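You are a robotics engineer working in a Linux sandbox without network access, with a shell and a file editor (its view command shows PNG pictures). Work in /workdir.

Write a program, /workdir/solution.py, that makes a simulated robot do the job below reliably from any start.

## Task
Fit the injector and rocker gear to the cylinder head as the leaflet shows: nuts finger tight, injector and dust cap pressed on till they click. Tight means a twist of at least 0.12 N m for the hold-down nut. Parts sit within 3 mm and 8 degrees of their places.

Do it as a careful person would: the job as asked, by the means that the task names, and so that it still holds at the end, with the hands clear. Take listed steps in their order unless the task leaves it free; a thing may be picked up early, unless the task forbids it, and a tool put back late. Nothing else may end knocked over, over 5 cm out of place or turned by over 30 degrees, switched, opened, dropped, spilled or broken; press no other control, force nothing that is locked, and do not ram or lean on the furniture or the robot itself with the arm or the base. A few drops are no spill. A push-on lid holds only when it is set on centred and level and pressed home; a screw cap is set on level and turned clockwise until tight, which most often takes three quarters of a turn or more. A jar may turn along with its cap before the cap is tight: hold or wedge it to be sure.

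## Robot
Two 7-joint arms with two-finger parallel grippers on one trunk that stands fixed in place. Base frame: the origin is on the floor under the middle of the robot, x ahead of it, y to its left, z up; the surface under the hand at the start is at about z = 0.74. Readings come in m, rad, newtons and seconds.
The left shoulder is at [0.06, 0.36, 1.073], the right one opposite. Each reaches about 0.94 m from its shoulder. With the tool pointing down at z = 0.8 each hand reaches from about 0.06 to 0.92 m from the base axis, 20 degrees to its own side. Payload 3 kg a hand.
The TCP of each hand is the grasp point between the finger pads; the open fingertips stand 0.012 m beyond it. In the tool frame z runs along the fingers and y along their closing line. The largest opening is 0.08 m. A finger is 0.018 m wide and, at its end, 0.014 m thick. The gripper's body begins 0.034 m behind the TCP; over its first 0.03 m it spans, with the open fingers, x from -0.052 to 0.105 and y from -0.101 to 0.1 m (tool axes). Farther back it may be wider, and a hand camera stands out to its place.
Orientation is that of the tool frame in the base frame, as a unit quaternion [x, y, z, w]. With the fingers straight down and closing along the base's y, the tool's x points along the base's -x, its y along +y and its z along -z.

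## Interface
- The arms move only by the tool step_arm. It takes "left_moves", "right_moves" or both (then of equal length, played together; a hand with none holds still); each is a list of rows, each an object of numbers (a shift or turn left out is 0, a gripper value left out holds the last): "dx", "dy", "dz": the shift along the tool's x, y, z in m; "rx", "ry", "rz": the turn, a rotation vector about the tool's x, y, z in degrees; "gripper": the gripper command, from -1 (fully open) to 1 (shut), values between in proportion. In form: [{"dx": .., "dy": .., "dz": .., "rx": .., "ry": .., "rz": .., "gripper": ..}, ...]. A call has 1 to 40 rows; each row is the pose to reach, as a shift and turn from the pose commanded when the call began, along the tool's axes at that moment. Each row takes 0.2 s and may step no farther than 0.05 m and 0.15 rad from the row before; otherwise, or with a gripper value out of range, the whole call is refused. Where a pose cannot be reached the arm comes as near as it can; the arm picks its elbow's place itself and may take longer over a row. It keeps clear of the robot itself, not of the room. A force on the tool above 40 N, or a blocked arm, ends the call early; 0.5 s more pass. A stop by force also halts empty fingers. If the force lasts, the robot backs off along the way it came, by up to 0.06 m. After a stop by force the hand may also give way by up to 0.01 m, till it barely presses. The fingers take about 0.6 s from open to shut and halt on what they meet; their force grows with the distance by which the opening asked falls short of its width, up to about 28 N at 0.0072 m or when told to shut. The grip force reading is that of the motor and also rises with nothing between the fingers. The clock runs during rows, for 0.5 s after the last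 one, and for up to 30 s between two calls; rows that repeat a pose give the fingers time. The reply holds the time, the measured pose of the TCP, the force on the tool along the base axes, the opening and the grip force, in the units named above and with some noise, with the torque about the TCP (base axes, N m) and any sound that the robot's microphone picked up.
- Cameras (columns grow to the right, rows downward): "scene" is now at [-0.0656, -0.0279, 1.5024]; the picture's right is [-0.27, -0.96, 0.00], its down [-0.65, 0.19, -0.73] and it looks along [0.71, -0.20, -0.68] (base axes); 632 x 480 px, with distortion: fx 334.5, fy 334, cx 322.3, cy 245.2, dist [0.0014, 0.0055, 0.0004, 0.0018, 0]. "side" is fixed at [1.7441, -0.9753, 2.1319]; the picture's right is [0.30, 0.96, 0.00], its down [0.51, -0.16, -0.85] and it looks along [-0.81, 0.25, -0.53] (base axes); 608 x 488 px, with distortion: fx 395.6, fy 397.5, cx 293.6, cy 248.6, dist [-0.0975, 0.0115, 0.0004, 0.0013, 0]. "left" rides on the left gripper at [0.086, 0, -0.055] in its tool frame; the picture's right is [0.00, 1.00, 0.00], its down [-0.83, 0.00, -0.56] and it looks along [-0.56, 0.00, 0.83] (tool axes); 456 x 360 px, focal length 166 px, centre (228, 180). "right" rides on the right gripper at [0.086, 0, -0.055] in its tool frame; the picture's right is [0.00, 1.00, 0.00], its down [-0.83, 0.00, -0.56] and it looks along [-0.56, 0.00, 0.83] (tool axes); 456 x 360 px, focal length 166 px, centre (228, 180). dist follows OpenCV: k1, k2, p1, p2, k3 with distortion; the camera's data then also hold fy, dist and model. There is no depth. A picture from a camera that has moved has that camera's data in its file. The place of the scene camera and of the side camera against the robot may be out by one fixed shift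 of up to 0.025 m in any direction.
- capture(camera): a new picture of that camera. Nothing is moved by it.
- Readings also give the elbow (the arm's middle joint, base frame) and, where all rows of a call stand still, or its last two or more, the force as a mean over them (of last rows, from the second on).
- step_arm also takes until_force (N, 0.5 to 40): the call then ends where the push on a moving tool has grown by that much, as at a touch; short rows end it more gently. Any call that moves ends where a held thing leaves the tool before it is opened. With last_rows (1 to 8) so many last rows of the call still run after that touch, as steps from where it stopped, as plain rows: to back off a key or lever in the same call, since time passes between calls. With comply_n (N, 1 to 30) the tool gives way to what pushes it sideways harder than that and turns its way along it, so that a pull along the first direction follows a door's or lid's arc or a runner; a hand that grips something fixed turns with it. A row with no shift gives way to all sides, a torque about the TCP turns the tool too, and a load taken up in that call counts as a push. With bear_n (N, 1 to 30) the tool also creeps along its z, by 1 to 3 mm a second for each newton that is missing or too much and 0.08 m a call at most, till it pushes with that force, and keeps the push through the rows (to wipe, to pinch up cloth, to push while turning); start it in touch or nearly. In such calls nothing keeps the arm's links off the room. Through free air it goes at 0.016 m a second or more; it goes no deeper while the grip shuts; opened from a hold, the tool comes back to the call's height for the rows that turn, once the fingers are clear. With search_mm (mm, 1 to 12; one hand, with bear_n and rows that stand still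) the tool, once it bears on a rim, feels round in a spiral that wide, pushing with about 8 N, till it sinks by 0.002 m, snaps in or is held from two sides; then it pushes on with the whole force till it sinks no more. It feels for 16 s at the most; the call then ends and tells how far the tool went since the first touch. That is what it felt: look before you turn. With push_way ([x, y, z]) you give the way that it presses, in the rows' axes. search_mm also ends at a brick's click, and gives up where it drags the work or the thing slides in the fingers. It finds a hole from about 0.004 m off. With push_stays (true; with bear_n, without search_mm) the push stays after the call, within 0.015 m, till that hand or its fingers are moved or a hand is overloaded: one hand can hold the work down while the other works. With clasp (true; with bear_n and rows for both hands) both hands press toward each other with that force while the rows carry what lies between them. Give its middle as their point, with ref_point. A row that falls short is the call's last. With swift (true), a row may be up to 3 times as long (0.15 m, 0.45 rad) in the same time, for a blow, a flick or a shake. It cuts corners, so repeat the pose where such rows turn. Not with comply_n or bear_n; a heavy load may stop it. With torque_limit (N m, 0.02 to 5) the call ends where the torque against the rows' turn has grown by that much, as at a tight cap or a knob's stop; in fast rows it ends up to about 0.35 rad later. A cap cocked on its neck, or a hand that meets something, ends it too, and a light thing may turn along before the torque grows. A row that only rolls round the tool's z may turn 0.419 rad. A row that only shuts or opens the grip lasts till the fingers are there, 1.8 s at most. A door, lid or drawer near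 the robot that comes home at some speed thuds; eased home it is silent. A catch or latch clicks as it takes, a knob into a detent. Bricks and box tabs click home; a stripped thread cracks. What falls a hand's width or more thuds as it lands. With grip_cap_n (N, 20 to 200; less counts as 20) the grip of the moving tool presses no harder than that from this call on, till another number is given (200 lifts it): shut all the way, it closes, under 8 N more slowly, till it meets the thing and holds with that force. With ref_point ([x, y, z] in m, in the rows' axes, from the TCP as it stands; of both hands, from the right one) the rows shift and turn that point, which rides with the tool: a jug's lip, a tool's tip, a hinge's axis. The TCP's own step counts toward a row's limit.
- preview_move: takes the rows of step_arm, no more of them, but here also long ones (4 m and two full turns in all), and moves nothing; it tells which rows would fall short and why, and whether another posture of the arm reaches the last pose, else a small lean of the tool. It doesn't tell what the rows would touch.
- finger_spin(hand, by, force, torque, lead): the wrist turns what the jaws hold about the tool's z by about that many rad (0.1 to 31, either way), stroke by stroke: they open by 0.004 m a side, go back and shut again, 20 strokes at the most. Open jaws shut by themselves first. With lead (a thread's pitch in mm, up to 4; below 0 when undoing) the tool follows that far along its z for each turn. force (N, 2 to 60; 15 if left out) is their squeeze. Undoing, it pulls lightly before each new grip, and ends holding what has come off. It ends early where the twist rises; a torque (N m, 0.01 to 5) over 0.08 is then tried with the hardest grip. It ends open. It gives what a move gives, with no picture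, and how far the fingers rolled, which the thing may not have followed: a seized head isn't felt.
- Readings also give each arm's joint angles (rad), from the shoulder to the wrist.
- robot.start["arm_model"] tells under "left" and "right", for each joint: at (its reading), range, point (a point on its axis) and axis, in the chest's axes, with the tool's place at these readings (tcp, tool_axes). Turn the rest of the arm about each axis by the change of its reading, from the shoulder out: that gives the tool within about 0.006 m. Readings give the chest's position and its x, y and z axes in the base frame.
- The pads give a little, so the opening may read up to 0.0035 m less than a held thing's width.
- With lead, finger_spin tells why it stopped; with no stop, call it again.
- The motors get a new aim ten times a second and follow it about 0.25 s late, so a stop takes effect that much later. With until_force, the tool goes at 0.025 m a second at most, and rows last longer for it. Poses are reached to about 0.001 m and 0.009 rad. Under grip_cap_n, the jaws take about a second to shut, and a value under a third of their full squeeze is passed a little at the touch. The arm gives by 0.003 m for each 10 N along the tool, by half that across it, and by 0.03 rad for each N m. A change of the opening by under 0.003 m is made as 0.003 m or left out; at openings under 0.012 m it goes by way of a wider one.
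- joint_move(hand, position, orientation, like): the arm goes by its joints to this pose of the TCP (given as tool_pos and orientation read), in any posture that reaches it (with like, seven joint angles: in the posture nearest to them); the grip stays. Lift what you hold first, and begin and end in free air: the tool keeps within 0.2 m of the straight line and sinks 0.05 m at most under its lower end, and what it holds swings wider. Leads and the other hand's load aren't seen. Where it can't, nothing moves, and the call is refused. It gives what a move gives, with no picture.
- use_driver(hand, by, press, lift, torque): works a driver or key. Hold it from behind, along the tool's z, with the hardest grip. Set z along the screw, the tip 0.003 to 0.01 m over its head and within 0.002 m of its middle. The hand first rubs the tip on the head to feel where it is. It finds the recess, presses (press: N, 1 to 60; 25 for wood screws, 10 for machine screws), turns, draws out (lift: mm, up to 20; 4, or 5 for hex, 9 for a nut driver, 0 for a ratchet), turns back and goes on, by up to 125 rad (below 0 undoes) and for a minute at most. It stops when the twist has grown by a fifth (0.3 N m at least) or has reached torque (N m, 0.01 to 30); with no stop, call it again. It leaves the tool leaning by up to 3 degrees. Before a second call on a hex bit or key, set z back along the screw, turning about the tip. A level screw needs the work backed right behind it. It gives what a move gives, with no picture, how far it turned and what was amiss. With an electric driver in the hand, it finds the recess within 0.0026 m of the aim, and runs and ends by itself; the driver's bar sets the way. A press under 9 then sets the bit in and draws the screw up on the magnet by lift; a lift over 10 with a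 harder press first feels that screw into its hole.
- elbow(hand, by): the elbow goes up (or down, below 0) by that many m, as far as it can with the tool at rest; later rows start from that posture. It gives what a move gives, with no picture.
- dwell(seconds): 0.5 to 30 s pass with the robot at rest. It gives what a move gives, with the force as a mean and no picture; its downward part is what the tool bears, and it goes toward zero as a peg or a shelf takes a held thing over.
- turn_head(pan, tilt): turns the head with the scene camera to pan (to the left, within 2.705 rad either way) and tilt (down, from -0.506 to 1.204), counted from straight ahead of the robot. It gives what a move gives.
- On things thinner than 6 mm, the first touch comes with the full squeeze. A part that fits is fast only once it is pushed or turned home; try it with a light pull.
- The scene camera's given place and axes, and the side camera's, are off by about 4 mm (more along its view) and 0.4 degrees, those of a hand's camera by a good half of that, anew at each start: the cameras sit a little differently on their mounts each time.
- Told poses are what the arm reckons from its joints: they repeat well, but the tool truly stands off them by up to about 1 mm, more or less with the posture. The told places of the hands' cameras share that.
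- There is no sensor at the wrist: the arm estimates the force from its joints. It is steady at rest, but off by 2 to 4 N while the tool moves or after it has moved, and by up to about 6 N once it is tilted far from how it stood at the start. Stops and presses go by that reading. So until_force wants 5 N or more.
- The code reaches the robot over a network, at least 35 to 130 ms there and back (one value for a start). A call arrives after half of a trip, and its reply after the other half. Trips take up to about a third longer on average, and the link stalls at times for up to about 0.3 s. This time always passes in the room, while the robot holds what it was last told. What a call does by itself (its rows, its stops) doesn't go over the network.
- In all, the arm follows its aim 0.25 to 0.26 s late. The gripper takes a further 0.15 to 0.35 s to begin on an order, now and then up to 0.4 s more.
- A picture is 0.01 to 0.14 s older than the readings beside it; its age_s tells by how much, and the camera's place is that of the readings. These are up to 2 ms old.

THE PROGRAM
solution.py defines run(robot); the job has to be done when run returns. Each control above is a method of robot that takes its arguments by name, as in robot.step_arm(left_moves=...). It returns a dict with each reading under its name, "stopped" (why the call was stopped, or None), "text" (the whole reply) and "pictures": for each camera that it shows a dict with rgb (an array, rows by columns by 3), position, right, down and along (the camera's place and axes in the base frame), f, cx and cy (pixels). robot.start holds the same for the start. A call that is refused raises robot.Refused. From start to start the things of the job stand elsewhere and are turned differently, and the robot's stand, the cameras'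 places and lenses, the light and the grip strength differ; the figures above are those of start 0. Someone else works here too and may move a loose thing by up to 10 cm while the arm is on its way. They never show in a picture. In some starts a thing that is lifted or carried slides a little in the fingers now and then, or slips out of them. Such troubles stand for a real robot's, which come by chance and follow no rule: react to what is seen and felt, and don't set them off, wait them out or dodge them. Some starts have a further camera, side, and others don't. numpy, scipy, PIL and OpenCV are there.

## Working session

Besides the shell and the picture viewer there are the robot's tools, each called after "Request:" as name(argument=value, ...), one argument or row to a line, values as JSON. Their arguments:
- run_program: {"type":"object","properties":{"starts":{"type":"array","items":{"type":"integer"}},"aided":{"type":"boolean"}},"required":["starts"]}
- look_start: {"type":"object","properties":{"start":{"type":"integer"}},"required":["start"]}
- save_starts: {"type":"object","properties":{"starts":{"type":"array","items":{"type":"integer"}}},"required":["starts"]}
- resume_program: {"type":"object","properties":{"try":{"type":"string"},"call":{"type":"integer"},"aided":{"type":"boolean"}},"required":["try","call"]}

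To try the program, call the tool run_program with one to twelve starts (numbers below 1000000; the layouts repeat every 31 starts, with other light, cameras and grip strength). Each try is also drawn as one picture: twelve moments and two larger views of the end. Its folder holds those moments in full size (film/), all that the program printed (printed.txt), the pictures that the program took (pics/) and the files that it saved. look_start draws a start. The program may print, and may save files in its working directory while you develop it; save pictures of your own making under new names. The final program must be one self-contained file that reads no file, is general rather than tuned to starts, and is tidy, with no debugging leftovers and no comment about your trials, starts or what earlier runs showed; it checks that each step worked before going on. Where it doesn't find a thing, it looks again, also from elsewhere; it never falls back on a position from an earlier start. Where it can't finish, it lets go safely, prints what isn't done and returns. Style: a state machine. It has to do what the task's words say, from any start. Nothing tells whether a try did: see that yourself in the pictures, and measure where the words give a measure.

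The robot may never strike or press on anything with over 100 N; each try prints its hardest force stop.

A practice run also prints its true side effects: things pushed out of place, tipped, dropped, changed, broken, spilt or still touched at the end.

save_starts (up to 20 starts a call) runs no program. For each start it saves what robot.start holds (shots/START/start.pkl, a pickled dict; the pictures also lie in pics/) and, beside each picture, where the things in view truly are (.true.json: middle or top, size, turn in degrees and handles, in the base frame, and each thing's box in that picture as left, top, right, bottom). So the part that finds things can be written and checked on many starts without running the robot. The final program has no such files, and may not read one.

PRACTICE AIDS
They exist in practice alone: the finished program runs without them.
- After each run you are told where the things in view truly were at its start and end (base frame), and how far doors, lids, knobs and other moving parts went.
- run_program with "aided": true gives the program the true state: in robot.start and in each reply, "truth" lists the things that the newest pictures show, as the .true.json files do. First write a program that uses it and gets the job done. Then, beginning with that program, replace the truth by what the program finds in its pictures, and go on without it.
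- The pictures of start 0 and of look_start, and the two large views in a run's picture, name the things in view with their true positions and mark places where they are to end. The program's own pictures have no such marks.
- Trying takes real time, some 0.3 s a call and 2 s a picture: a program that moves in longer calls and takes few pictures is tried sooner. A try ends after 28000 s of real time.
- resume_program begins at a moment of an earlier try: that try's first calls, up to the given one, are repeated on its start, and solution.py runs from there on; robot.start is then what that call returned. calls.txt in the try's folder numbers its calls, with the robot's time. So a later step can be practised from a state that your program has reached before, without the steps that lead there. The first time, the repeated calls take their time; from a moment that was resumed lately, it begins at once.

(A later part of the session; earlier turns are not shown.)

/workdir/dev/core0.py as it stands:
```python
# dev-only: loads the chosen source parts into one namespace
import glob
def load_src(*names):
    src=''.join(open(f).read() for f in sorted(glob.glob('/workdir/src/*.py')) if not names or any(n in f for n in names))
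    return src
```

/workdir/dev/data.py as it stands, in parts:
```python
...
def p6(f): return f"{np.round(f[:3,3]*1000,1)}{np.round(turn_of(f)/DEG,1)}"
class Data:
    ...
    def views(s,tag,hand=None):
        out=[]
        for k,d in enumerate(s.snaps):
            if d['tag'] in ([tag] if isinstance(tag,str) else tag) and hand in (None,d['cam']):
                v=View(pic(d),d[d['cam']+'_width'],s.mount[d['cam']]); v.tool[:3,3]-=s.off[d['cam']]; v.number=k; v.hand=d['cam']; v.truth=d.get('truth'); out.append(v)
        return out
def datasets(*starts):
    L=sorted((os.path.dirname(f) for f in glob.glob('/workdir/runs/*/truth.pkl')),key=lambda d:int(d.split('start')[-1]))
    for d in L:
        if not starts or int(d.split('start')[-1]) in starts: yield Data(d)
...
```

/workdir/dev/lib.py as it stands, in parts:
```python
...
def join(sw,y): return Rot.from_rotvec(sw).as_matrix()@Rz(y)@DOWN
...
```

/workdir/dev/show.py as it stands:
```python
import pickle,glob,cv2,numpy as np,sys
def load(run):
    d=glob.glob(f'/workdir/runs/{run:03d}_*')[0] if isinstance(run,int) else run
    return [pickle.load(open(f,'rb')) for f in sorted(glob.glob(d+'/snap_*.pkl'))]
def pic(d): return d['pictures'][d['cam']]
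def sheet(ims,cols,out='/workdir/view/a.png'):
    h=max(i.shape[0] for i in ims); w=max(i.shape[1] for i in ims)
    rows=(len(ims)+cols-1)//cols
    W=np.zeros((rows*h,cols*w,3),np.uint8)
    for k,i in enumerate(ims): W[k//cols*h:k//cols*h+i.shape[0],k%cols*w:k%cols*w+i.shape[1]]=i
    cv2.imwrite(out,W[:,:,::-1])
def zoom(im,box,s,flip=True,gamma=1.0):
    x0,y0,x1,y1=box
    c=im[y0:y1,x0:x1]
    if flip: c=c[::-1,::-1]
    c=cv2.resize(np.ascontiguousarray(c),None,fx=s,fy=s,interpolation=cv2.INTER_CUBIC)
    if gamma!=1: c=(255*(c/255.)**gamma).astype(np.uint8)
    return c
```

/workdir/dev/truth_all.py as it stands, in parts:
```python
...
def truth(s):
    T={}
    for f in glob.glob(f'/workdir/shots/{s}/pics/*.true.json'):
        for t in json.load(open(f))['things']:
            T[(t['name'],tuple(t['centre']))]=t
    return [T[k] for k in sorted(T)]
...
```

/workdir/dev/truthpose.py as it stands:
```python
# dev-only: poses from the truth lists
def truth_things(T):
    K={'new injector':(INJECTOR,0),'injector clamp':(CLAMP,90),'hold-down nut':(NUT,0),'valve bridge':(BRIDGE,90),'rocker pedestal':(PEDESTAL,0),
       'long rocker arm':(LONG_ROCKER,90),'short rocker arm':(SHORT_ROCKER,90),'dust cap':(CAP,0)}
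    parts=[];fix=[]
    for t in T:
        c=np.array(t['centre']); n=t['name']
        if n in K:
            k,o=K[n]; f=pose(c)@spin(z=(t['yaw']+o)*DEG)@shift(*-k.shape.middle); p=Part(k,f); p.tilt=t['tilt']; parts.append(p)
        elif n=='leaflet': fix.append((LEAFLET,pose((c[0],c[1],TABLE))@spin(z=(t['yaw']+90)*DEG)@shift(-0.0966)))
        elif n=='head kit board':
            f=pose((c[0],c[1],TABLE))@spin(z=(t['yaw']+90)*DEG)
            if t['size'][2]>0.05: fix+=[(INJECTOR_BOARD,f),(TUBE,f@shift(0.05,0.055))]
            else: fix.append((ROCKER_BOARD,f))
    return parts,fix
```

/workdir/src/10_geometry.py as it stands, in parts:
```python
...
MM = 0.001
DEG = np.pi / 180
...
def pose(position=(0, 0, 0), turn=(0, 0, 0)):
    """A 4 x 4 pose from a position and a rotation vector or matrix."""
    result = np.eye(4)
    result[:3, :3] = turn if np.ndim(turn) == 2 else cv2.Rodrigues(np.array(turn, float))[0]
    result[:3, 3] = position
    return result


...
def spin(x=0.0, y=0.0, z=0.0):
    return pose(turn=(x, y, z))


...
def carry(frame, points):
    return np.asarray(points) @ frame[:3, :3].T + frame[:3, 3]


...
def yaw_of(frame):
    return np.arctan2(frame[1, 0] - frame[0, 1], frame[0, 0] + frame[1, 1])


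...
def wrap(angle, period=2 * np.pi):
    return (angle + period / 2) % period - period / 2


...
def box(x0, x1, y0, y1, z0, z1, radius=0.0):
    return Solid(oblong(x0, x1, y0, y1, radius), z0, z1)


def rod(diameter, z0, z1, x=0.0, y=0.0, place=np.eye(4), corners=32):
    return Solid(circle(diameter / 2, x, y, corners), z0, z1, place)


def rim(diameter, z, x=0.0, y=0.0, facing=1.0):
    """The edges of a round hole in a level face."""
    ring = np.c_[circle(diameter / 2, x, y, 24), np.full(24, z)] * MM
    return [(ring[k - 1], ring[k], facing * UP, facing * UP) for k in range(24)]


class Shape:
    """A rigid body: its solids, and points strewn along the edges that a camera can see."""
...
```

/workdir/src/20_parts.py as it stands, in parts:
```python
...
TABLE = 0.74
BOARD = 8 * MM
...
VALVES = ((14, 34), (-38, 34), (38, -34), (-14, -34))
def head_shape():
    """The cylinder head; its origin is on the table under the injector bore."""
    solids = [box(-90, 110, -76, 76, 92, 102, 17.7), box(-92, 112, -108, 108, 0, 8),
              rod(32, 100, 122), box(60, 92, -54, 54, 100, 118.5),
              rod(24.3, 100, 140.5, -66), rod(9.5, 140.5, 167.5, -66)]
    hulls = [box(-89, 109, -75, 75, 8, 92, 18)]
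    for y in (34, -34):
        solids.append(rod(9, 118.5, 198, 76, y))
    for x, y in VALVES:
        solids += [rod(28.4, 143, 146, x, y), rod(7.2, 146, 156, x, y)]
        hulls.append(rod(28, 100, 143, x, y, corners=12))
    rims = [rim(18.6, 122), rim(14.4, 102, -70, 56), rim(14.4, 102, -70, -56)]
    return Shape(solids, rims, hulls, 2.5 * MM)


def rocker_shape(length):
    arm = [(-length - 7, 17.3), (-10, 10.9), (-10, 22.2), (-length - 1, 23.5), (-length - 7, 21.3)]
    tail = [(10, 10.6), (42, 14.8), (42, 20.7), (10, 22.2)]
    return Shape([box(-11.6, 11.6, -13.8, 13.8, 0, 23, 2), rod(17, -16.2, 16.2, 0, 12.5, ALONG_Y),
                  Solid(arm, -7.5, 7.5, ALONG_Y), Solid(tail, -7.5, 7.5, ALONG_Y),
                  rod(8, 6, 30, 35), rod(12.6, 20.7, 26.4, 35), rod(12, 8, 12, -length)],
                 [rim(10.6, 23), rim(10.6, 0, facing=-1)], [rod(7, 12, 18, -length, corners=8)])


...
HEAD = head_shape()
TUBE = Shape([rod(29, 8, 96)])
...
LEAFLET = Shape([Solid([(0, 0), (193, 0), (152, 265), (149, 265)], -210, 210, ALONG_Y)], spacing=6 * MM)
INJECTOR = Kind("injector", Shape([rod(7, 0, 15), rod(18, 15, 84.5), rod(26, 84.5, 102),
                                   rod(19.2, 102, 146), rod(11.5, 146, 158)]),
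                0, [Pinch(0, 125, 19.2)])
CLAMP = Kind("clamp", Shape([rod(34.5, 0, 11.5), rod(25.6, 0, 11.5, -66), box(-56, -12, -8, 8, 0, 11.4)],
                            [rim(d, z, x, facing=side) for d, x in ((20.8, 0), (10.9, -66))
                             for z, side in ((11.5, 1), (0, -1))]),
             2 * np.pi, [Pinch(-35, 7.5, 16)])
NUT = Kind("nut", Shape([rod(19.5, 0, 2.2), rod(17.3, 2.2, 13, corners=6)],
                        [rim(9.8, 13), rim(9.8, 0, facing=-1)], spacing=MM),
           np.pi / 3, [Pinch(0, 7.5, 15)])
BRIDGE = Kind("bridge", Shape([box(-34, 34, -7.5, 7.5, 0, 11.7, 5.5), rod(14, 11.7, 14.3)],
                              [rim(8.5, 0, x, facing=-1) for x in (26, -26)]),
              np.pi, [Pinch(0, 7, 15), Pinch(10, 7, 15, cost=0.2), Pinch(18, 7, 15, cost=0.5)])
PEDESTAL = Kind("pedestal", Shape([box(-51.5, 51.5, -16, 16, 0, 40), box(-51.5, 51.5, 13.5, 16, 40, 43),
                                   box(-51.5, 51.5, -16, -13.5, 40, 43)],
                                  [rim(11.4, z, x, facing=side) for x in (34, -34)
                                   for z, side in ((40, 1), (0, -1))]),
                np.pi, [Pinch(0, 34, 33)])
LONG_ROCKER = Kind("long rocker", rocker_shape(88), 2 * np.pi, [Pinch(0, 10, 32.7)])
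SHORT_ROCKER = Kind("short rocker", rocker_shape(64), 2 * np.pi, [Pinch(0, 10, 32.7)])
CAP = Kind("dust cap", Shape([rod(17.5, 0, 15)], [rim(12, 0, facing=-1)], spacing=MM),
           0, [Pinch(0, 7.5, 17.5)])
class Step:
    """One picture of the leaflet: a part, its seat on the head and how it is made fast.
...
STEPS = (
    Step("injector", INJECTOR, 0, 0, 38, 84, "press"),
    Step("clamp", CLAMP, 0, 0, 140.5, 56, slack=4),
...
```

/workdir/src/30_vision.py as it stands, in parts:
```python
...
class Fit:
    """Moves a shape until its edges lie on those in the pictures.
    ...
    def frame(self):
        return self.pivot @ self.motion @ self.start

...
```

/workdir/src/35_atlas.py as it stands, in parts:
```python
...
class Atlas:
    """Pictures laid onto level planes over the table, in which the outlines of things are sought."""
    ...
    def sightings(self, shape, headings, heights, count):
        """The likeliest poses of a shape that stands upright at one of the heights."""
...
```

View /workdir/view/a.png

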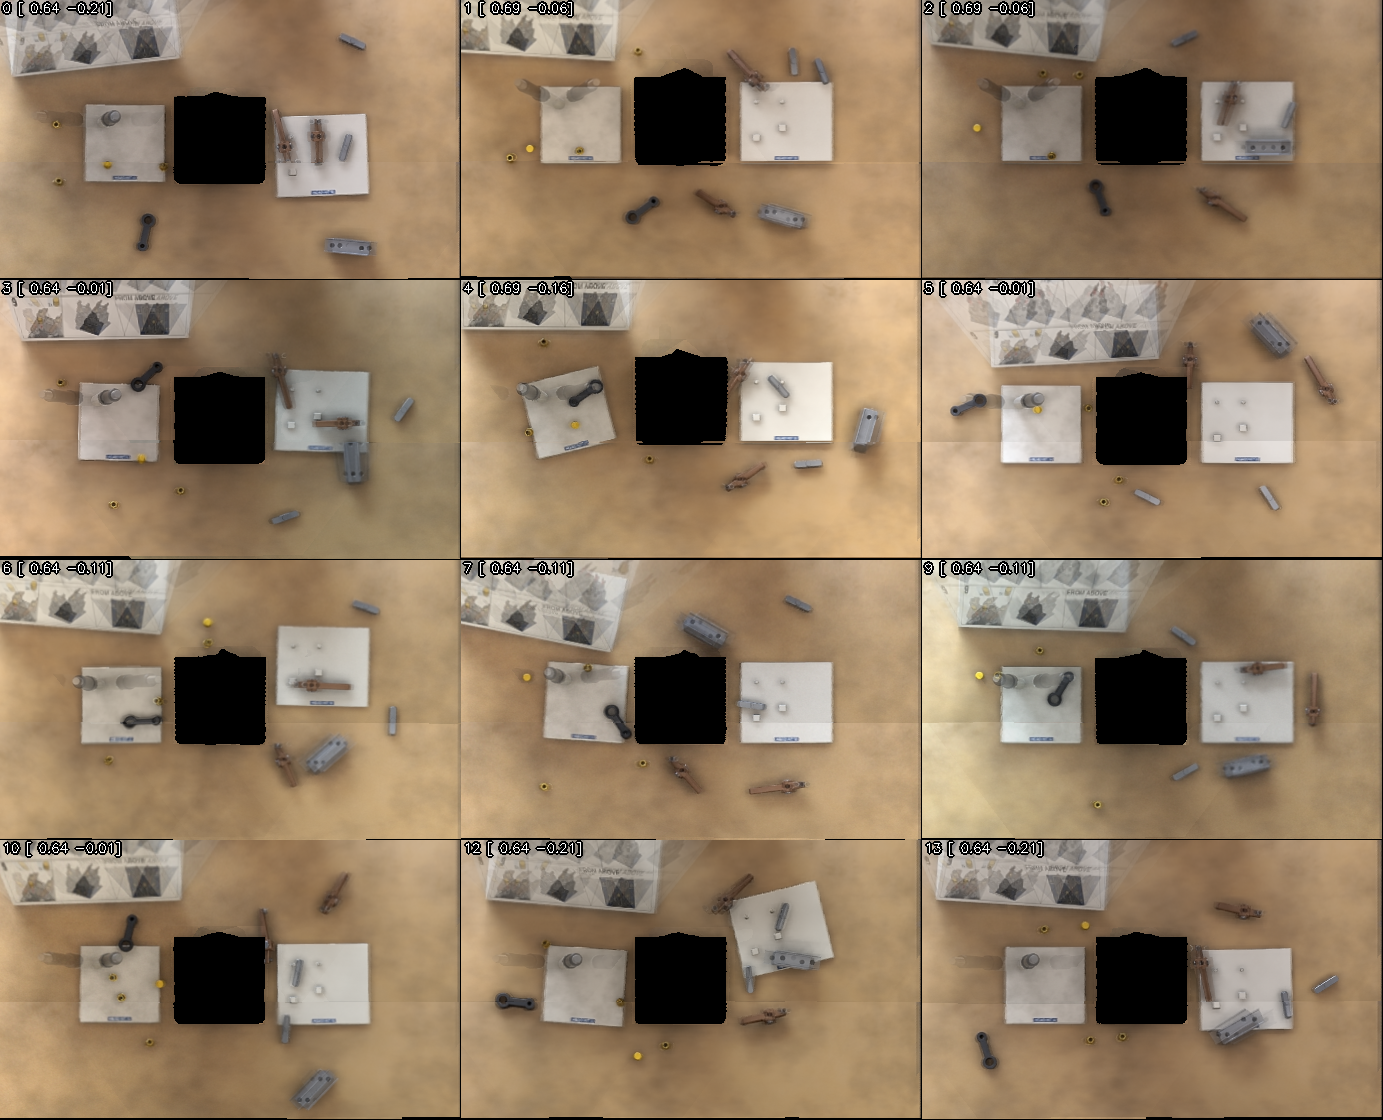

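```bash
cd /workdir && python3 - <<'EOF'
s=open('src/20_parts.py').read()
a=s.index('    solids = [box(-90'); b=s.index('def rocker_shape')
s=s[:a]+'''    solids = [box(-90, 110, -76, 76, 94, 104.2, 17.8), box(-92, 112, -108, 108, 0, 8.5),
              rod(32, 102, 124), box(60, 93, -54, 54, 102, 121),
              rod(24.3, 102, 142.3, -66), rod(9.5, 142.3, 169, -66)]
    hulls = [box(-89, 109, -75, 75, 8, 94, 18)]
    for y in (34, -34):
        solids.append(rod(8.9, 121, 200, 76, y))
    for x, y in VALVES:
        solids += [rod(28.5, 144.7, 147.7, x, y), rod(7.2, 147.7, 157.5, x, y)]
        hulls.append(rod(28, 102, 144.7, x, y, corners=12))
    rims = [rim(18.6, 124), rim(14.5, 104.2, -70, 56), rim(14.5, 104.2, -70, -56)]
    return Shape(solids, rims, hulls, 2.5 * MM)


'''+s[b:]
a=s.index('    Step("injector"')
s=s[:a]+'''    Step("injector", INJECTOR, 0, 0, 40, 84, "press"),
    Step("clamp", CLAMP, 0, 0, 142, 56, slack=4),
    Step("clamp nut", NUT, -66, 0, 154, 15, "tighten"),
    Step("left bridge", BRIDGE, -12, 34, 153, 5),
    Step("right bridge", BRIDGE, 12, -34, 153, 5),
    Step("pedestal", PEDESTAL, 76, 0, 121.5, 79, heading=np.pi / 2, slack=6),
    Step("long rocker", LONG_ROCKER, 76, 34, 161.5, 39),
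    Step("short rocker", SHORT_ROCKER, 76, -34, 161.5, 39),
    Step("left rocker nut", NUT, 76, 34, 185, 15, "tighten"),
    Step("right rocker nut", NUT, 76, -34, 185, 15, "tighten"),
    Step("dust cap", CAP, 0, 0, 186, 12, "press"),
)
'''
open('src/20_parts.py','w').write(s)
EOF
cat > dev/recal.py <<'EOF'
# recomputes the stored calibrations with the present head model
exec(open('/workdir/dev/data.py').read())
for da in datasets(*map(int,sys.argv[1:])):
    t=pickle.load(open(da.dir+'/truth.pkl','rb'))
    for k,h in enumerate(('left','right')):
        V=da.views(('calibrate','survey'),h)
        f=Fit(HEAD,da.head[h],V,(0.005,0.005,0.0007,0.001,0.001,0.03),(3,2,1.5,1.5),mount_spread=(3*MM,)*3+(0.005,)*3)
        f2=f.frame.copy(); f2[2,3]=TABLE
        f=Fit(HEAD,pose(f2[:3,3])@spin(z=yaw_of(f2)),V,(0.005,0.005,0.0005,0.001,0.001,0.03),(3,2,1.5,1.5),mount_spread=(3*MM,)*3+(0.005,)*3)
        t['head'][k]=f.frame; t['mount'][k]=da.mount[h]; print(da.start,h[0],p6(f.frame),round(f.support,2),end='  ')
    print(); pickle.dump(t,open(da.dir+'/truth.pkl','wb'))
EOF
python3 dev/recal.py
cat > dev/t_det.py <<'EOF'
exec(open('/workdir/dev/data.py').read())
for da in datasets(*map(int,sys.argv[1:])):
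    h=da.head['right']; t=time.time()
    A=Atlas(da.views(('survey','calibrate')),[(HEAD,h)]+[b for b in da.fix if b[0] in (LEAFLET,TUBE)],(0.3,h[1,3]-0.58),(1.03,h[1,3]+0.58))
    out=[]
    for k in (CLAMP,BRIDGE,PEDESTAL,LONG_ROCKER,SHORT_ROCKER):
        S=A.sightings(k.shape,np.arange(0,k.period,7.5*DEG),[TABLE,TABLE+BOARD],4 if k is BRIDGE else 3)
        P=[p for p in da.parts if p.kind is k]
        def ok(f): return any(np.linalg.norm((carry(f,k.shape.middle)-carry(p.frame,k.shape.middle))[:2])<0.012 and abs(wrap(yaw_of(f)-yaw_of(p.frame),k.period))<0.3 for p in P)
        out.append(k.name[:3]+' '+' '.join(f"{'*' if ok(f) else ''}{m*100:.0f}" for m,f in S))
    print(da.start,' | '.join(out),round(time.time()-t))
EOF
python3 dev/t_det.py
```

```text
0 l [ 639.8 -210.   739.2][-0.  0. -0.] 0.65  0 r [ 640.  -209.9  740.2][-0.  -0.1  0. ] 0.71  
1 l [690.  -59.8 740.1][-0.  -0.1  0. ] 0.62  1 r [689.4 -58.7 739.9][ 0.  -0.   0.1] 0.67  
2 l [690.1 -60.2 739.7][-0. -0.  0.] 0.58  2 r [690.2 -59.5 739.6][ 0.  0. -0.] 0.6  
3 l [640.4  -9.9 738.9][-0.1 -0.1 -0.1] 0.68  3 r [640.5  -9.9 739.9][ 0.  -0.1  0.1] 0.64  
4 l [ 689.7 -160.1  739.8][-0. -0. -0.] 0.69  4 r [ 689.9 -159.4  739.8][ 0. -0. -0.] 0.68  
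5 l [639.4  -9.7 739.2][-0.1 -0.  -0. ] 0.66  5 r [639.7  -9.8 739.4][-0.1 -0.1  0. ] 0.67  
6 l [ 640.2 -109.9  739.5][-0.1  0.   0.1] 0.57  6 r [ 640.4 -110.5  739.9][-0.  -0.  -0.1] 0.63  
7 l [ 639.9 -110.9  740.2][-0.1 -0.1 -0.1] 0.63  7 r [ 640.  -110.5  739.7][-0.  -0.1 -0.1] 0.7  
9 l [ 639.9 -110.3  739.9][-0. -0. -0.] 0.67  9 r [ 639.5 -110.   739.8][0.  0.  0.1] 0.55  
10 l [640.  -10.8 739.9][-0.2 -0.1 -0.2] 0.56  10 r [640.4 -10.3 740.2][-0.  -0.1 -0. ] 0.65  
12 l [ 639.9 -210.   739.5][-0.   0.  -0.1] 0.64  12 r [ 640.4 -210.2  740.1][-0.  -0.1 -0. ] 0.71  
13 l [ 640.5 -209.5  740. ][-0. -0.  0.] 0.66  13 r [ 640.4 -209.6  740.5][ 0.  -0.1 -0.1] 0.69  
0 cla *67 28 27 | bri *48 46 45 44 | ped *50 28 28 | lon 38 *31 22 | sho *45 31 24 20
1 cla *71 27 27 | bri *57 52 46 45 | ped *54 32 32 | lon *30 29 23 | sho *33 28 22 17
2 cla *64 25 25 | bri 47 43 *43 40 | ped *45 32 32 | lon 26 24 *22 | sho *32 23 23 17
3 cla *60 32 27 | bri *51 *48 44 42 | ped *42 31 30 | lon 37 *37 25 | sho *42 31 29 18
4 cla *63 28 28 | bri *61 53 *46 46 | ped *47 34 33 | lon *29 24 24 | sho 33 27 *26 18
5 cla *63 26 26 | bri *57 *54 45 44 | ped *55 33 30 | lon *34 28 21 | sho *33 31 23 18
6 cla *61 30 25 | bri 56 48 *47 42 | ped *46 28 28 | lon *33 26 25 | sho 34 29 *29 18
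7 cla *64 28 27 | bri *46 *45 45 44 | ped *64 33 26 | lon *27 24 23 | sho 28 27 *25 18
9 cla *63 26 25 | bri *52 *50 43 43 | ped *44 31 30 | lon 32 *25 22 | sho *38 26 24 18
10 cla *60 34 31 | bri *51 46 *45 41 | ped *48 30 29 | lon 23 20 19 | sho *29 23 21 19
12 cla *67 26 26 | bri *49 *48 44 39 | ped *64 30 29 | lon 23 *21 19 | sho *26 23 19 18
13 cla *65 29 29 | bri *52 52 *49 45 | ped *39 30 29 | lon *43 27 24 | sho 35 *32 27 18
```

```bash
cd /workdir && cat build.sh && wc -l src/*.py dev/*.py && cat src/00_head.py src/10_geometry.py src/20_parts.py
```

```text
#!/bin/bash
# usage: build.sh [dev files...]  -> solution.py
cd /workdir; cat src/*.py "$@" > solution.py; python3 -c "import ast;ast.parse(open('solution.py').read())" && wc -l solution.py
    9 src/00_head.py
  228 src/10_geometry.py
  117 src/20_parts.py
  197 src/30_vision.py
   78 src/35_atlas.py
  150 src/40_arm.py
  162 src/50_plan.py
  194 src/60_job.py
   10 dev/aid1.py
   23 dev/collect.py
    5 dev/core0.py
   35 dev/data.py
   56 dev/lib.py
   32 dev/m_head.py
   15 dev/m_head2.py
   37 dev/m_parts.py
   67 dev/measure.py
   15 dev/ortho.py
   11 dev/recal.py
   18 dev/show.py
   22 dev/t_atlas.py
   11 dev/t_det.py
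   13 dev/t_fit.py
    8 dev/t_map.py
   27 dev/t_plan.py
    6 dev/tri.py
   20 dev/truth_all.py
   15 dev/truthpose.py
   57 dev/wrap.py
 1638 total
"""Fits the injector and the rocker gear to the cylinder head, in the order of the leaflet."""
import copy
import functools
import itertools

import cv2
import numpy as np
from scipy.spatial.transform import Rotation


# ---------------------------------------------------------------- rigid motions

MM = 0.001
DEG = np.pi / 180
UP = np.array([0.0, 0.0, 1.0])


def pose(position=(0, 0, 0), turn=(0, 0, 0)):
    """A 4 x 4 pose from a position and a rotation vector or matrix."""
    result = np.eye(4)
    result[:3, :3] = turn if np.ndim(turn) == 2 else cv2.Rodrigues(np.array(turn, float))[0]
    result[:3, 3] = position
    return result


def shift(x=0.0, y=0.0, z=0.0):
    return pose((x, y, z))


def spin(x=0.0, y=0.0, z=0.0):
    return pose(turn=(x, y, z))


def inverse(frame):
    return pose(-frame[:3, :3].T @ frame[:3, 3], frame[:3, :3].T)


def carry(frame, points):
    return np.asarray(points) @ frame[:3, :3].T + frame[:3, 3]


def turn_of(frame):
    return Rotation.from_matrix(frame[:3, :3]).as_rotvec()


def yaw_of(frame):
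    return np.arctan2(frame[1, 0] - frame[0, 1], frame[0, 0] + frame[1, 1])


def lean_of(frame):
    return np.arccos(np.clip(frame[2, 2], -1, 1))


def nudged(frame, step):
    """The frame shifted by step[:3] and turned about its own origin by step[3:], in outer axes."""
    return pose(frame[:3, 3] + step[:3], spin(*step[3:6])[:3, :3] @ frame[:3, :3])


def swing(start, end):
    """The shortest rotation vector that takes one unit vector to another."""
    axis = np.cross(start, end)
    size = np.linalg.norm(axis)
    if size < 1e-9:
        return np.zeros(3) if np.dot(start, end) > 0 else np.array([np.pi, 0, 0])
    return axis / size * np.arctan2(size, np.dot(start, end))


def wrap(angle, period=2 * np.pi):
    return (angle + period / 2) % period - period / 2


def unit(vectors):
    return vectors / np.maximum(np.linalg.norm(vectors, axis=-1, keepdims=True), 1e-12)


def gap(first, second):
    """The distance between the origins of two poses."""
    return np.linalg.norm(first[:3, 3] - second[:3, 3])


# ---------------------------------------------------------------- shapes

ALONG_Y = spin(x=np.pi / 2)
ALONG_X = pose(turn=np.array([[0.0, 0, 1], [1, 0, 0], [0, 1, 0]]))


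def circle(radius, x=0.0, y=0.0, corners=32):
    angles = np.arange(corners) * 2 * np.pi / corners
    return np.c_[x + radius * np.cos(angles), y + radius * np.sin(angles)]


def oblong(x0, x1, y0, y1, radius=0.0):
    if not radius:
        return np.array([(x0, y0), (x1, y0), (x1, y1), (x0, y1)], float)
    centres = [(x1 - radius, y1 - radius), (x0 + radius, y1 - radius),
               (x0 + radius, y0 + radius), (x1 - radius, y0 + radius)]
    angles = np.linspace(0, np.pi / 2, 6)
    return np.array([(x + radius * np.cos(a + k * np.pi / 2), y + radius * np.sin(a + k * np.pi / 2))
                     for k, (x, y) in enumerate(centres) for a in angles])


class Solid:
    """A convex prism, given in millimetres by its anticlockwise outline and two heights."""

    def __init__(self, outline, z0, z1, place=np.eye(4)):
        outline = np.asarray(outline, float)
        count = len(outline)
        sides = unit(np.roll(outline, -1, 0) - outline)
        self.low = carry(place, np.c_[outline, np.full(count, z0)]) * MM
        self.high = carry(place, np.c_[outline, np.full(count, z1)]) * MM
        self.axis = place[:3, 2]
        self.sides = np.c_[sides[:, 1], -sides[:, 0], np.zeros(count)] @ place[:3, :3].T
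        self.normals = np.vstack([self.sides, self.axis, -self.axis])
        self.offsets = (self.normals * np.vstack([self.low, self.high[:1], self.low[:1]])).sum(1)
        self.corners = np.vstack([self.low, self.high])
        self.centre = self.corners.mean(0)
        self.radius = np.linalg.norm(self.corners - self.centre, axis=1).max()

    def distance(self, points):
        """A lower bound of the distance to the solid; below zero inside it."""
        return (points @ self.normals.T - self.offsets).max(1)

    def hides(self, eye, points, skin):
        """Which points lie behind the solid, grown by skin, as seen from the eye."""
        rays = points - eye
        hidden = np.zeros(len(points), bool)
        off_axis = np.linalg.norm(np.cross(unit(rays), self.centre - eye), axis=1)
        near = np.flatnonzero(off_axis < self.radius + 2 * abs(skin))
        if len(near):
            rate = rays[near] @ self.normals.T
            rate[np.abs(rate) < 1e-12] = 1e-12
            crossing = (self.offsets + skin - self.normals @ eye) / rate
            enter = np.where(rate < 0, crossing, 0).max(1)
            leave = np.where(rate > 0, crossing, 1).min(1)
            hidden[near] = np.maximum(enter, 0) < np.minimum(leave, 1)
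        return hidden

    def top(self, places):
        """The height of the upper surface over each of the places (x, y)."""
        upward = self.normals[:, 2] > 0.02
        normals = self.normals[upward]
        heights = (self.offsets[upward] - places @ normals[:, :2].T) / normals[:, 2]
        return np.clip(heights.min(-1), self.corners[:, 2].min(), self.corners[:, 2].max())

    def moved(self, frame):
        twin = copy.copy(self)
        twin.corners, twin.normals = carry(frame, self.corners), self.normals @ frame[:3, :3].T
        twin.offsets = self.offsets + twin.normals @ frame[:3, 3]
        return twin

    def skin(self, spacing):
        """Points all over the surface."""
        def steps(length):
            return np.linspace(0, 1, int(np.linalg.norm(length, axis=-1).max() / spacing) + 2)[:, None]
        ring = np.vstack([a + steps(b - a)[:-1] * (b - a) for a, b in zip(self.low, np.roll(self.low, -1, 0))])
        rise, spokes = self.high[0] - self.low[0], ring - self.low.mean(0)
        walls = (ring + steps(rise)[:, None] * rise).reshape(-1, 3)
        floor = (ring - steps(spokes)[1:, None] * spokes).reshape(-1, 3)
        points = np.vstack([walls, floor, floor + rise])
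        return points[np.unique(np.round(points / spacing * 1.5), axis=0, return_index=True)[1]]

    def edges(self):
        """Each edge as its two ends and the normals of the two faces that meet there."""
        count = len(self.low)
        for k in range(count):
            after = (k + 1) % count
            yield self.low[k], self.low[after], self.sides[k], -self.axis
            yield self.high[k], self.high[after], self.sides[k], self.axis
            yield self.low[k], self.high[k], self.sides[k - 1], self.sides[k]


def box(x0, x1, y0, y1, z0, z1, radius=0.0):
    return Solid(oblong(x0, x1, y0, y1, radius), z0, z1)


def rod(diameter, z0, z1, x=0.0, y=0.0, place=np.eye(4), corners=32):
    return Solid(circle(diameter / 2, x, y, corners), z0, z1, place)


def rim(diameter, z, x=0.0, y=0.0, facing=1.0):
    """The edges of a round hole in a level face."""
    ring = np.c_[circle(diameter / 2, x, y, 24), np.full(24, z)] * MM
    return [(ring[k - 1], ring[k], facing * UP, facing * UP) for k in range(24)]


class Shape:
    """A rigid body: its solids, and points strewn along the edges that a camera can see."""

    def __init__(self, solids, rims=(), hulls=(), spacing=1.5 * MM):
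        self.solids = list(solids) + list(hulls)
        edges = [edge for solid in solids for edge in solid.edges()] + [e for r in rims for e in r]
        start, end, first, second = (np.array(column) for column in zip(*edges))
        lengths = np.linalg.norm(end - start, axis=1)
        counts = self.share_out(lengths, spacing)
        which = np.repeat(np.arange(len(edges)), counts)
        along = np.concatenate([(np.arange(n) + 0.5) / n for n in counts])
        points = start[which] + (end - start)[which] * along[:, None]
        first, second = first[which], second[which]
        keep = self.exposed(points, first, second)
        self.points, self.first, self.second = points[keep], first[keep], second[keep]
        self.tangents = unit(end - start)[which][keep]
        self.lengths = (lengths / counts)[which][keep]
        bend = (self.first * self.second).sum(1)
        self.sharp = (bend < 0.9) | (bend > 1 - 1e-9)
        self.corners = np.vstack([solid.corners for solid in solids])
        self.middle = (self.corners.min(0) + self.corners.max(0)) / 2

    @staticmethod
    def share_out(lengths, spacing):
        return np.maximum(np.round(lengths / spacing), 1).astype(int)

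    def exposed(self, points, first, second):
        """Drops points that are buried in a solid or lie where two faces run on flush."""
        def inside(direction):
            return self.distance(points + 0.2 * MM * direction) < -0.02 * MM
        crease = np.abs((first * second).sum(1)) < 0.9
        one, other, both = inside(first - second), inside(second - first), inside(first + second)
        return ~np.where(crease, (one & other) | ((one | other) & ~both), both)

    def distance(self, points):
        return np.min([solid.distance(points) for solid in self.solids], axis=0)

    def hides(self, eye, points, skin):
        hidden = np.zeros(len(points), bool)
        for solid in self.solids:
            hidden[~hidden] = solid.hides(eye, points[~hidden], skin)
        return hidden

    def seen_from(self, eye):
        """The indices of the edge points that show, and which of them are on an outline."""
        to_eye = unit(eye - self.points)
        one, other = (to_eye * self.first).sum(1), (to_eye * self.second).sum(1)
        outline = one * other < 0
        shown = np.flatnonzero(outline | (self.sharp & (one > 0.05) & (other > 0.05)))
        shown = shown[~self.hides(eye, self.points[shown], -0.25 * MM)]
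        return shown, outline[shown]



# ---------------------------------------------------------------- the work

TABLE = 0.74
BOARD = 8 * MM
DOWN = spin(y=np.pi)
VALVES = ((14, 34), (-38, 34), (38, -34), (-14, -34))


def head_shape():
    """The cylinder head; its origin is on the table under the injector bore."""
    solids = [box(-90, 110, -76, 76, 94, 104.2, 17.8), box(-92, 112, -108, 108, 0, 8.5),
              rod(32, 102, 124), box(60, 93, -54, 54, 102, 121),
              rod(24.3, 102, 142.3, -66), rod(9.5, 142.3, 169, -66)]
    hulls = [box(-89, 109, -75, 75, 8, 94, 18)]
    for y in (34, -34):
        solids.append(rod(8.9, 121, 200, 76, y))
    for x, y in VALVES:
        solids += [rod(28.5, 144.7, 147.7, x, y), rod(7.2, 147.7, 157.5, x, y)]
        hulls.append(rod(28, 102, 144.7, x, y, corners=12))
    rims = [rim(18.6, 124), rim(14.5, 104.2, -70, 56), rim(14.5, 104.2, -70, -56)]
    return Shape(solids, rims, hulls, 2.5 * MM)


def rocker_shape(length):
    arm = [(-length - 7, 17.3), (-10, 10.9), (-10, 22.2), (-length - 1, 23.5), (-length - 7, 21.3)]
    tail = [(10, 10.6), (42, 14.8), (42, 20.7), (10, 22.2)]
    return Shape([box(-11.6, 11.6, -13.8, 13.8, 0, 23, 2), rod(17, -16.2, 16.2, 0, 12.5, ALONG_Y),
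                  Solid(arm, -7.5, 7.5, ALONG_Y), Solid(tail, -7.5, 7.5, ALONG_Y),
                  rod(8, 6, 30, 35), rod(12.6, 20.7, 26.4, 35), rod(12, 8, 12, -length)],
                 [rim(10.6, 23), rim(10.6, 0, facing=-1)], [rod(7, 12, 18, -length, corners=8)])


def board_shape(half_x, half_y, *solids):
    return Shape([box(-half_x, half_x, -half_y, half_y, 0, 8), *solids], spacing=4 * MM)


class Pinch:
    """A way to hold a part: the point between the pads, the jaws' heading and the part's width."""

    def __init__(self, x, z, width, heading=0.0, cost=0.0):
        self.frame = shift(x * MM, 0, z * MM) @ spin(z=heading)
        self.width, self.cost = width * MM, cost


class Kind:
    """A sort of part. It looks the same after a turn by period; a period of 0 means round."""

    def __init__(self, name, shape, period, pinches):
        self.name, self.shape, self.period, self.pinches = name, shape, period, pinches
        self.turns = np.arange(0, 2 * np.pi - 1e-6, period or 15 * DEG)
        self.skin = np.vstack([solid.skin(4 * MM) for solid in shape.solids])
        self.size = np.ptp(shape.corners, axis=0)


class Part:
    """A loose part and where it was last seen."""

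    def __init__(self, kind, frame):
        self.kind, self.frame = kind, frame


HEAD = head_shape()
TUBE = Shape([rod(29, 8, 96)])
INJECTOR_BOARD = board_shape(95, 100)
ROCKER_BOARD = board_shape(100, 115, box(-49, -35, 64, 80, 8, 18), box(-25, -11, 0, 16, 8, 18),
                           rod(8, 8, 18, 45, 72), rod(8, 8, 18, 45, 8))
LEAFLET = Shape([Solid([(0, 0), (193, 0), (152, 265), (149, 265)], -210, 210, ALONG_Y)], spacing=6 * MM)
INJECTOR = Kind("injector", Shape([rod(7, 0, 15), rod(18, 15, 84.5), rod(26, 84.5, 102),
                                   rod(19.2, 102, 146), rod(11.5, 146, 158)]),
                0, [Pinch(0, 125, 19.2)])
CLAMP = Kind("clamp", Shape([rod(34.5, 0, 11.5), rod(25.6, 0, 11.5, -66), box(-56, -12, -8, 8, 0, 11.4)],
                            [rim(d, z, x, facing=side) for d, x in ((20.8, 0), (10.9, -66))
                             for z, side in ((11.5, 1), (0, -1))]),
             2 * np.pi, [Pinch(-35, 7.5, 16)])
NUT = Kind("nut", Shape([rod(19.5, 0, 2.2), rod(17.3, 2.2, 13, corners=6)],
                        [rim(9.8, 13), rim(9.8, 0, facing=-1)], spacing=MM),
           np.pi / 3, [Pinch(0, 7.5, 15)])
BRIDGE = Kind("bridge", Shape([box(-34, 34, -7.5, 7.5, 0, 11.7, 5.5), rod(14, 11.7, 14.3)],
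                              [rim(8.5, 0, x, facing=-1) for x in (26, -26)]),
              np.pi, [Pinch(0, 7, 15), Pinch(10, 7, 15, cost=0.2), Pinch(18, 7, 15, cost=0.5)])
PEDESTAL = Kind("pedestal", Shape([box(-51.5, 51.5, -16, 16, 0, 40), box(-51.5, 51.5, 13.5, 16, 40, 43),
                                   box(-51.5, 51.5, -16, -13.5, 40, 43)],
                                  [rim(11.4, z, x, facing=side) for x in (34, -34)
                                   for z, side in ((40, 1), (0, -1))]),
                np.pi, [Pinch(0, 34, 33)])
LONG_ROCKER = Kind("long rocker", rocker_shape(88), 2 * np.pi, [Pinch(0, 10, 32.7)])
SHORT_ROCKER = Kind("short rocker", rocker_shape(64), 2 * np.pi, [Pinch(0, 10, 32.7)])
CAP = Kind("dust cap", Shape([rod(17.5, 0, 15)], [rim(12, 0, facing=-1)], spacing=MM),
           0, [Pinch(0, 7.5, 17.5)])


class Step:
    """One picture of the leaflet: a part, its seat on the head and how it is made fast.

    The part meets its counterpart at entry above the seat, and may be let go at slack above it."""

    def __init__(self, name, kind, x, y, z, entry, finish=None, heading=0.0, slack=0.0):
        self.name, self.kind, self.finish = name, kind, finish
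        self.seat = shift(x * MM, y * MM, z * MM) @ spin(z=heading)
        self.entry, self.slack = entry * MM, slack * MM


STEPS = (
    Step("injector", INJECTOR, 0, 0, 40, 84, "press"),
    Step("clamp", CLAMP, 0, 0, 142, 56, slack=4),
    Step("clamp nut", NUT, -66, 0, 154, 15, "tighten"),
    Step("left bridge", BRIDGE, -12, 34, 153, 5),
    Step("right bridge", BRIDGE, 12, -34, 153, 5),
    Step("pedestal", PEDESTAL, 76, 0, 121.5, 79, heading=np.pi / 2, slack=6),
    Step("long rocker", LONG_ROCKER, 76, 34, 161.5, 39),
    Step("short rocker", SHORT_ROCKER, 76, -34, 161.5, 39),
    Step("left rocker nut", NUT, 76, 34, 185, 15, "tighten"),
    Step("right rocker nut", NUT, 76, -34, 185, 15, "tighten"),
    Step("dust cap", CAP, 0, 0, 186, 12, "press"),
)
```

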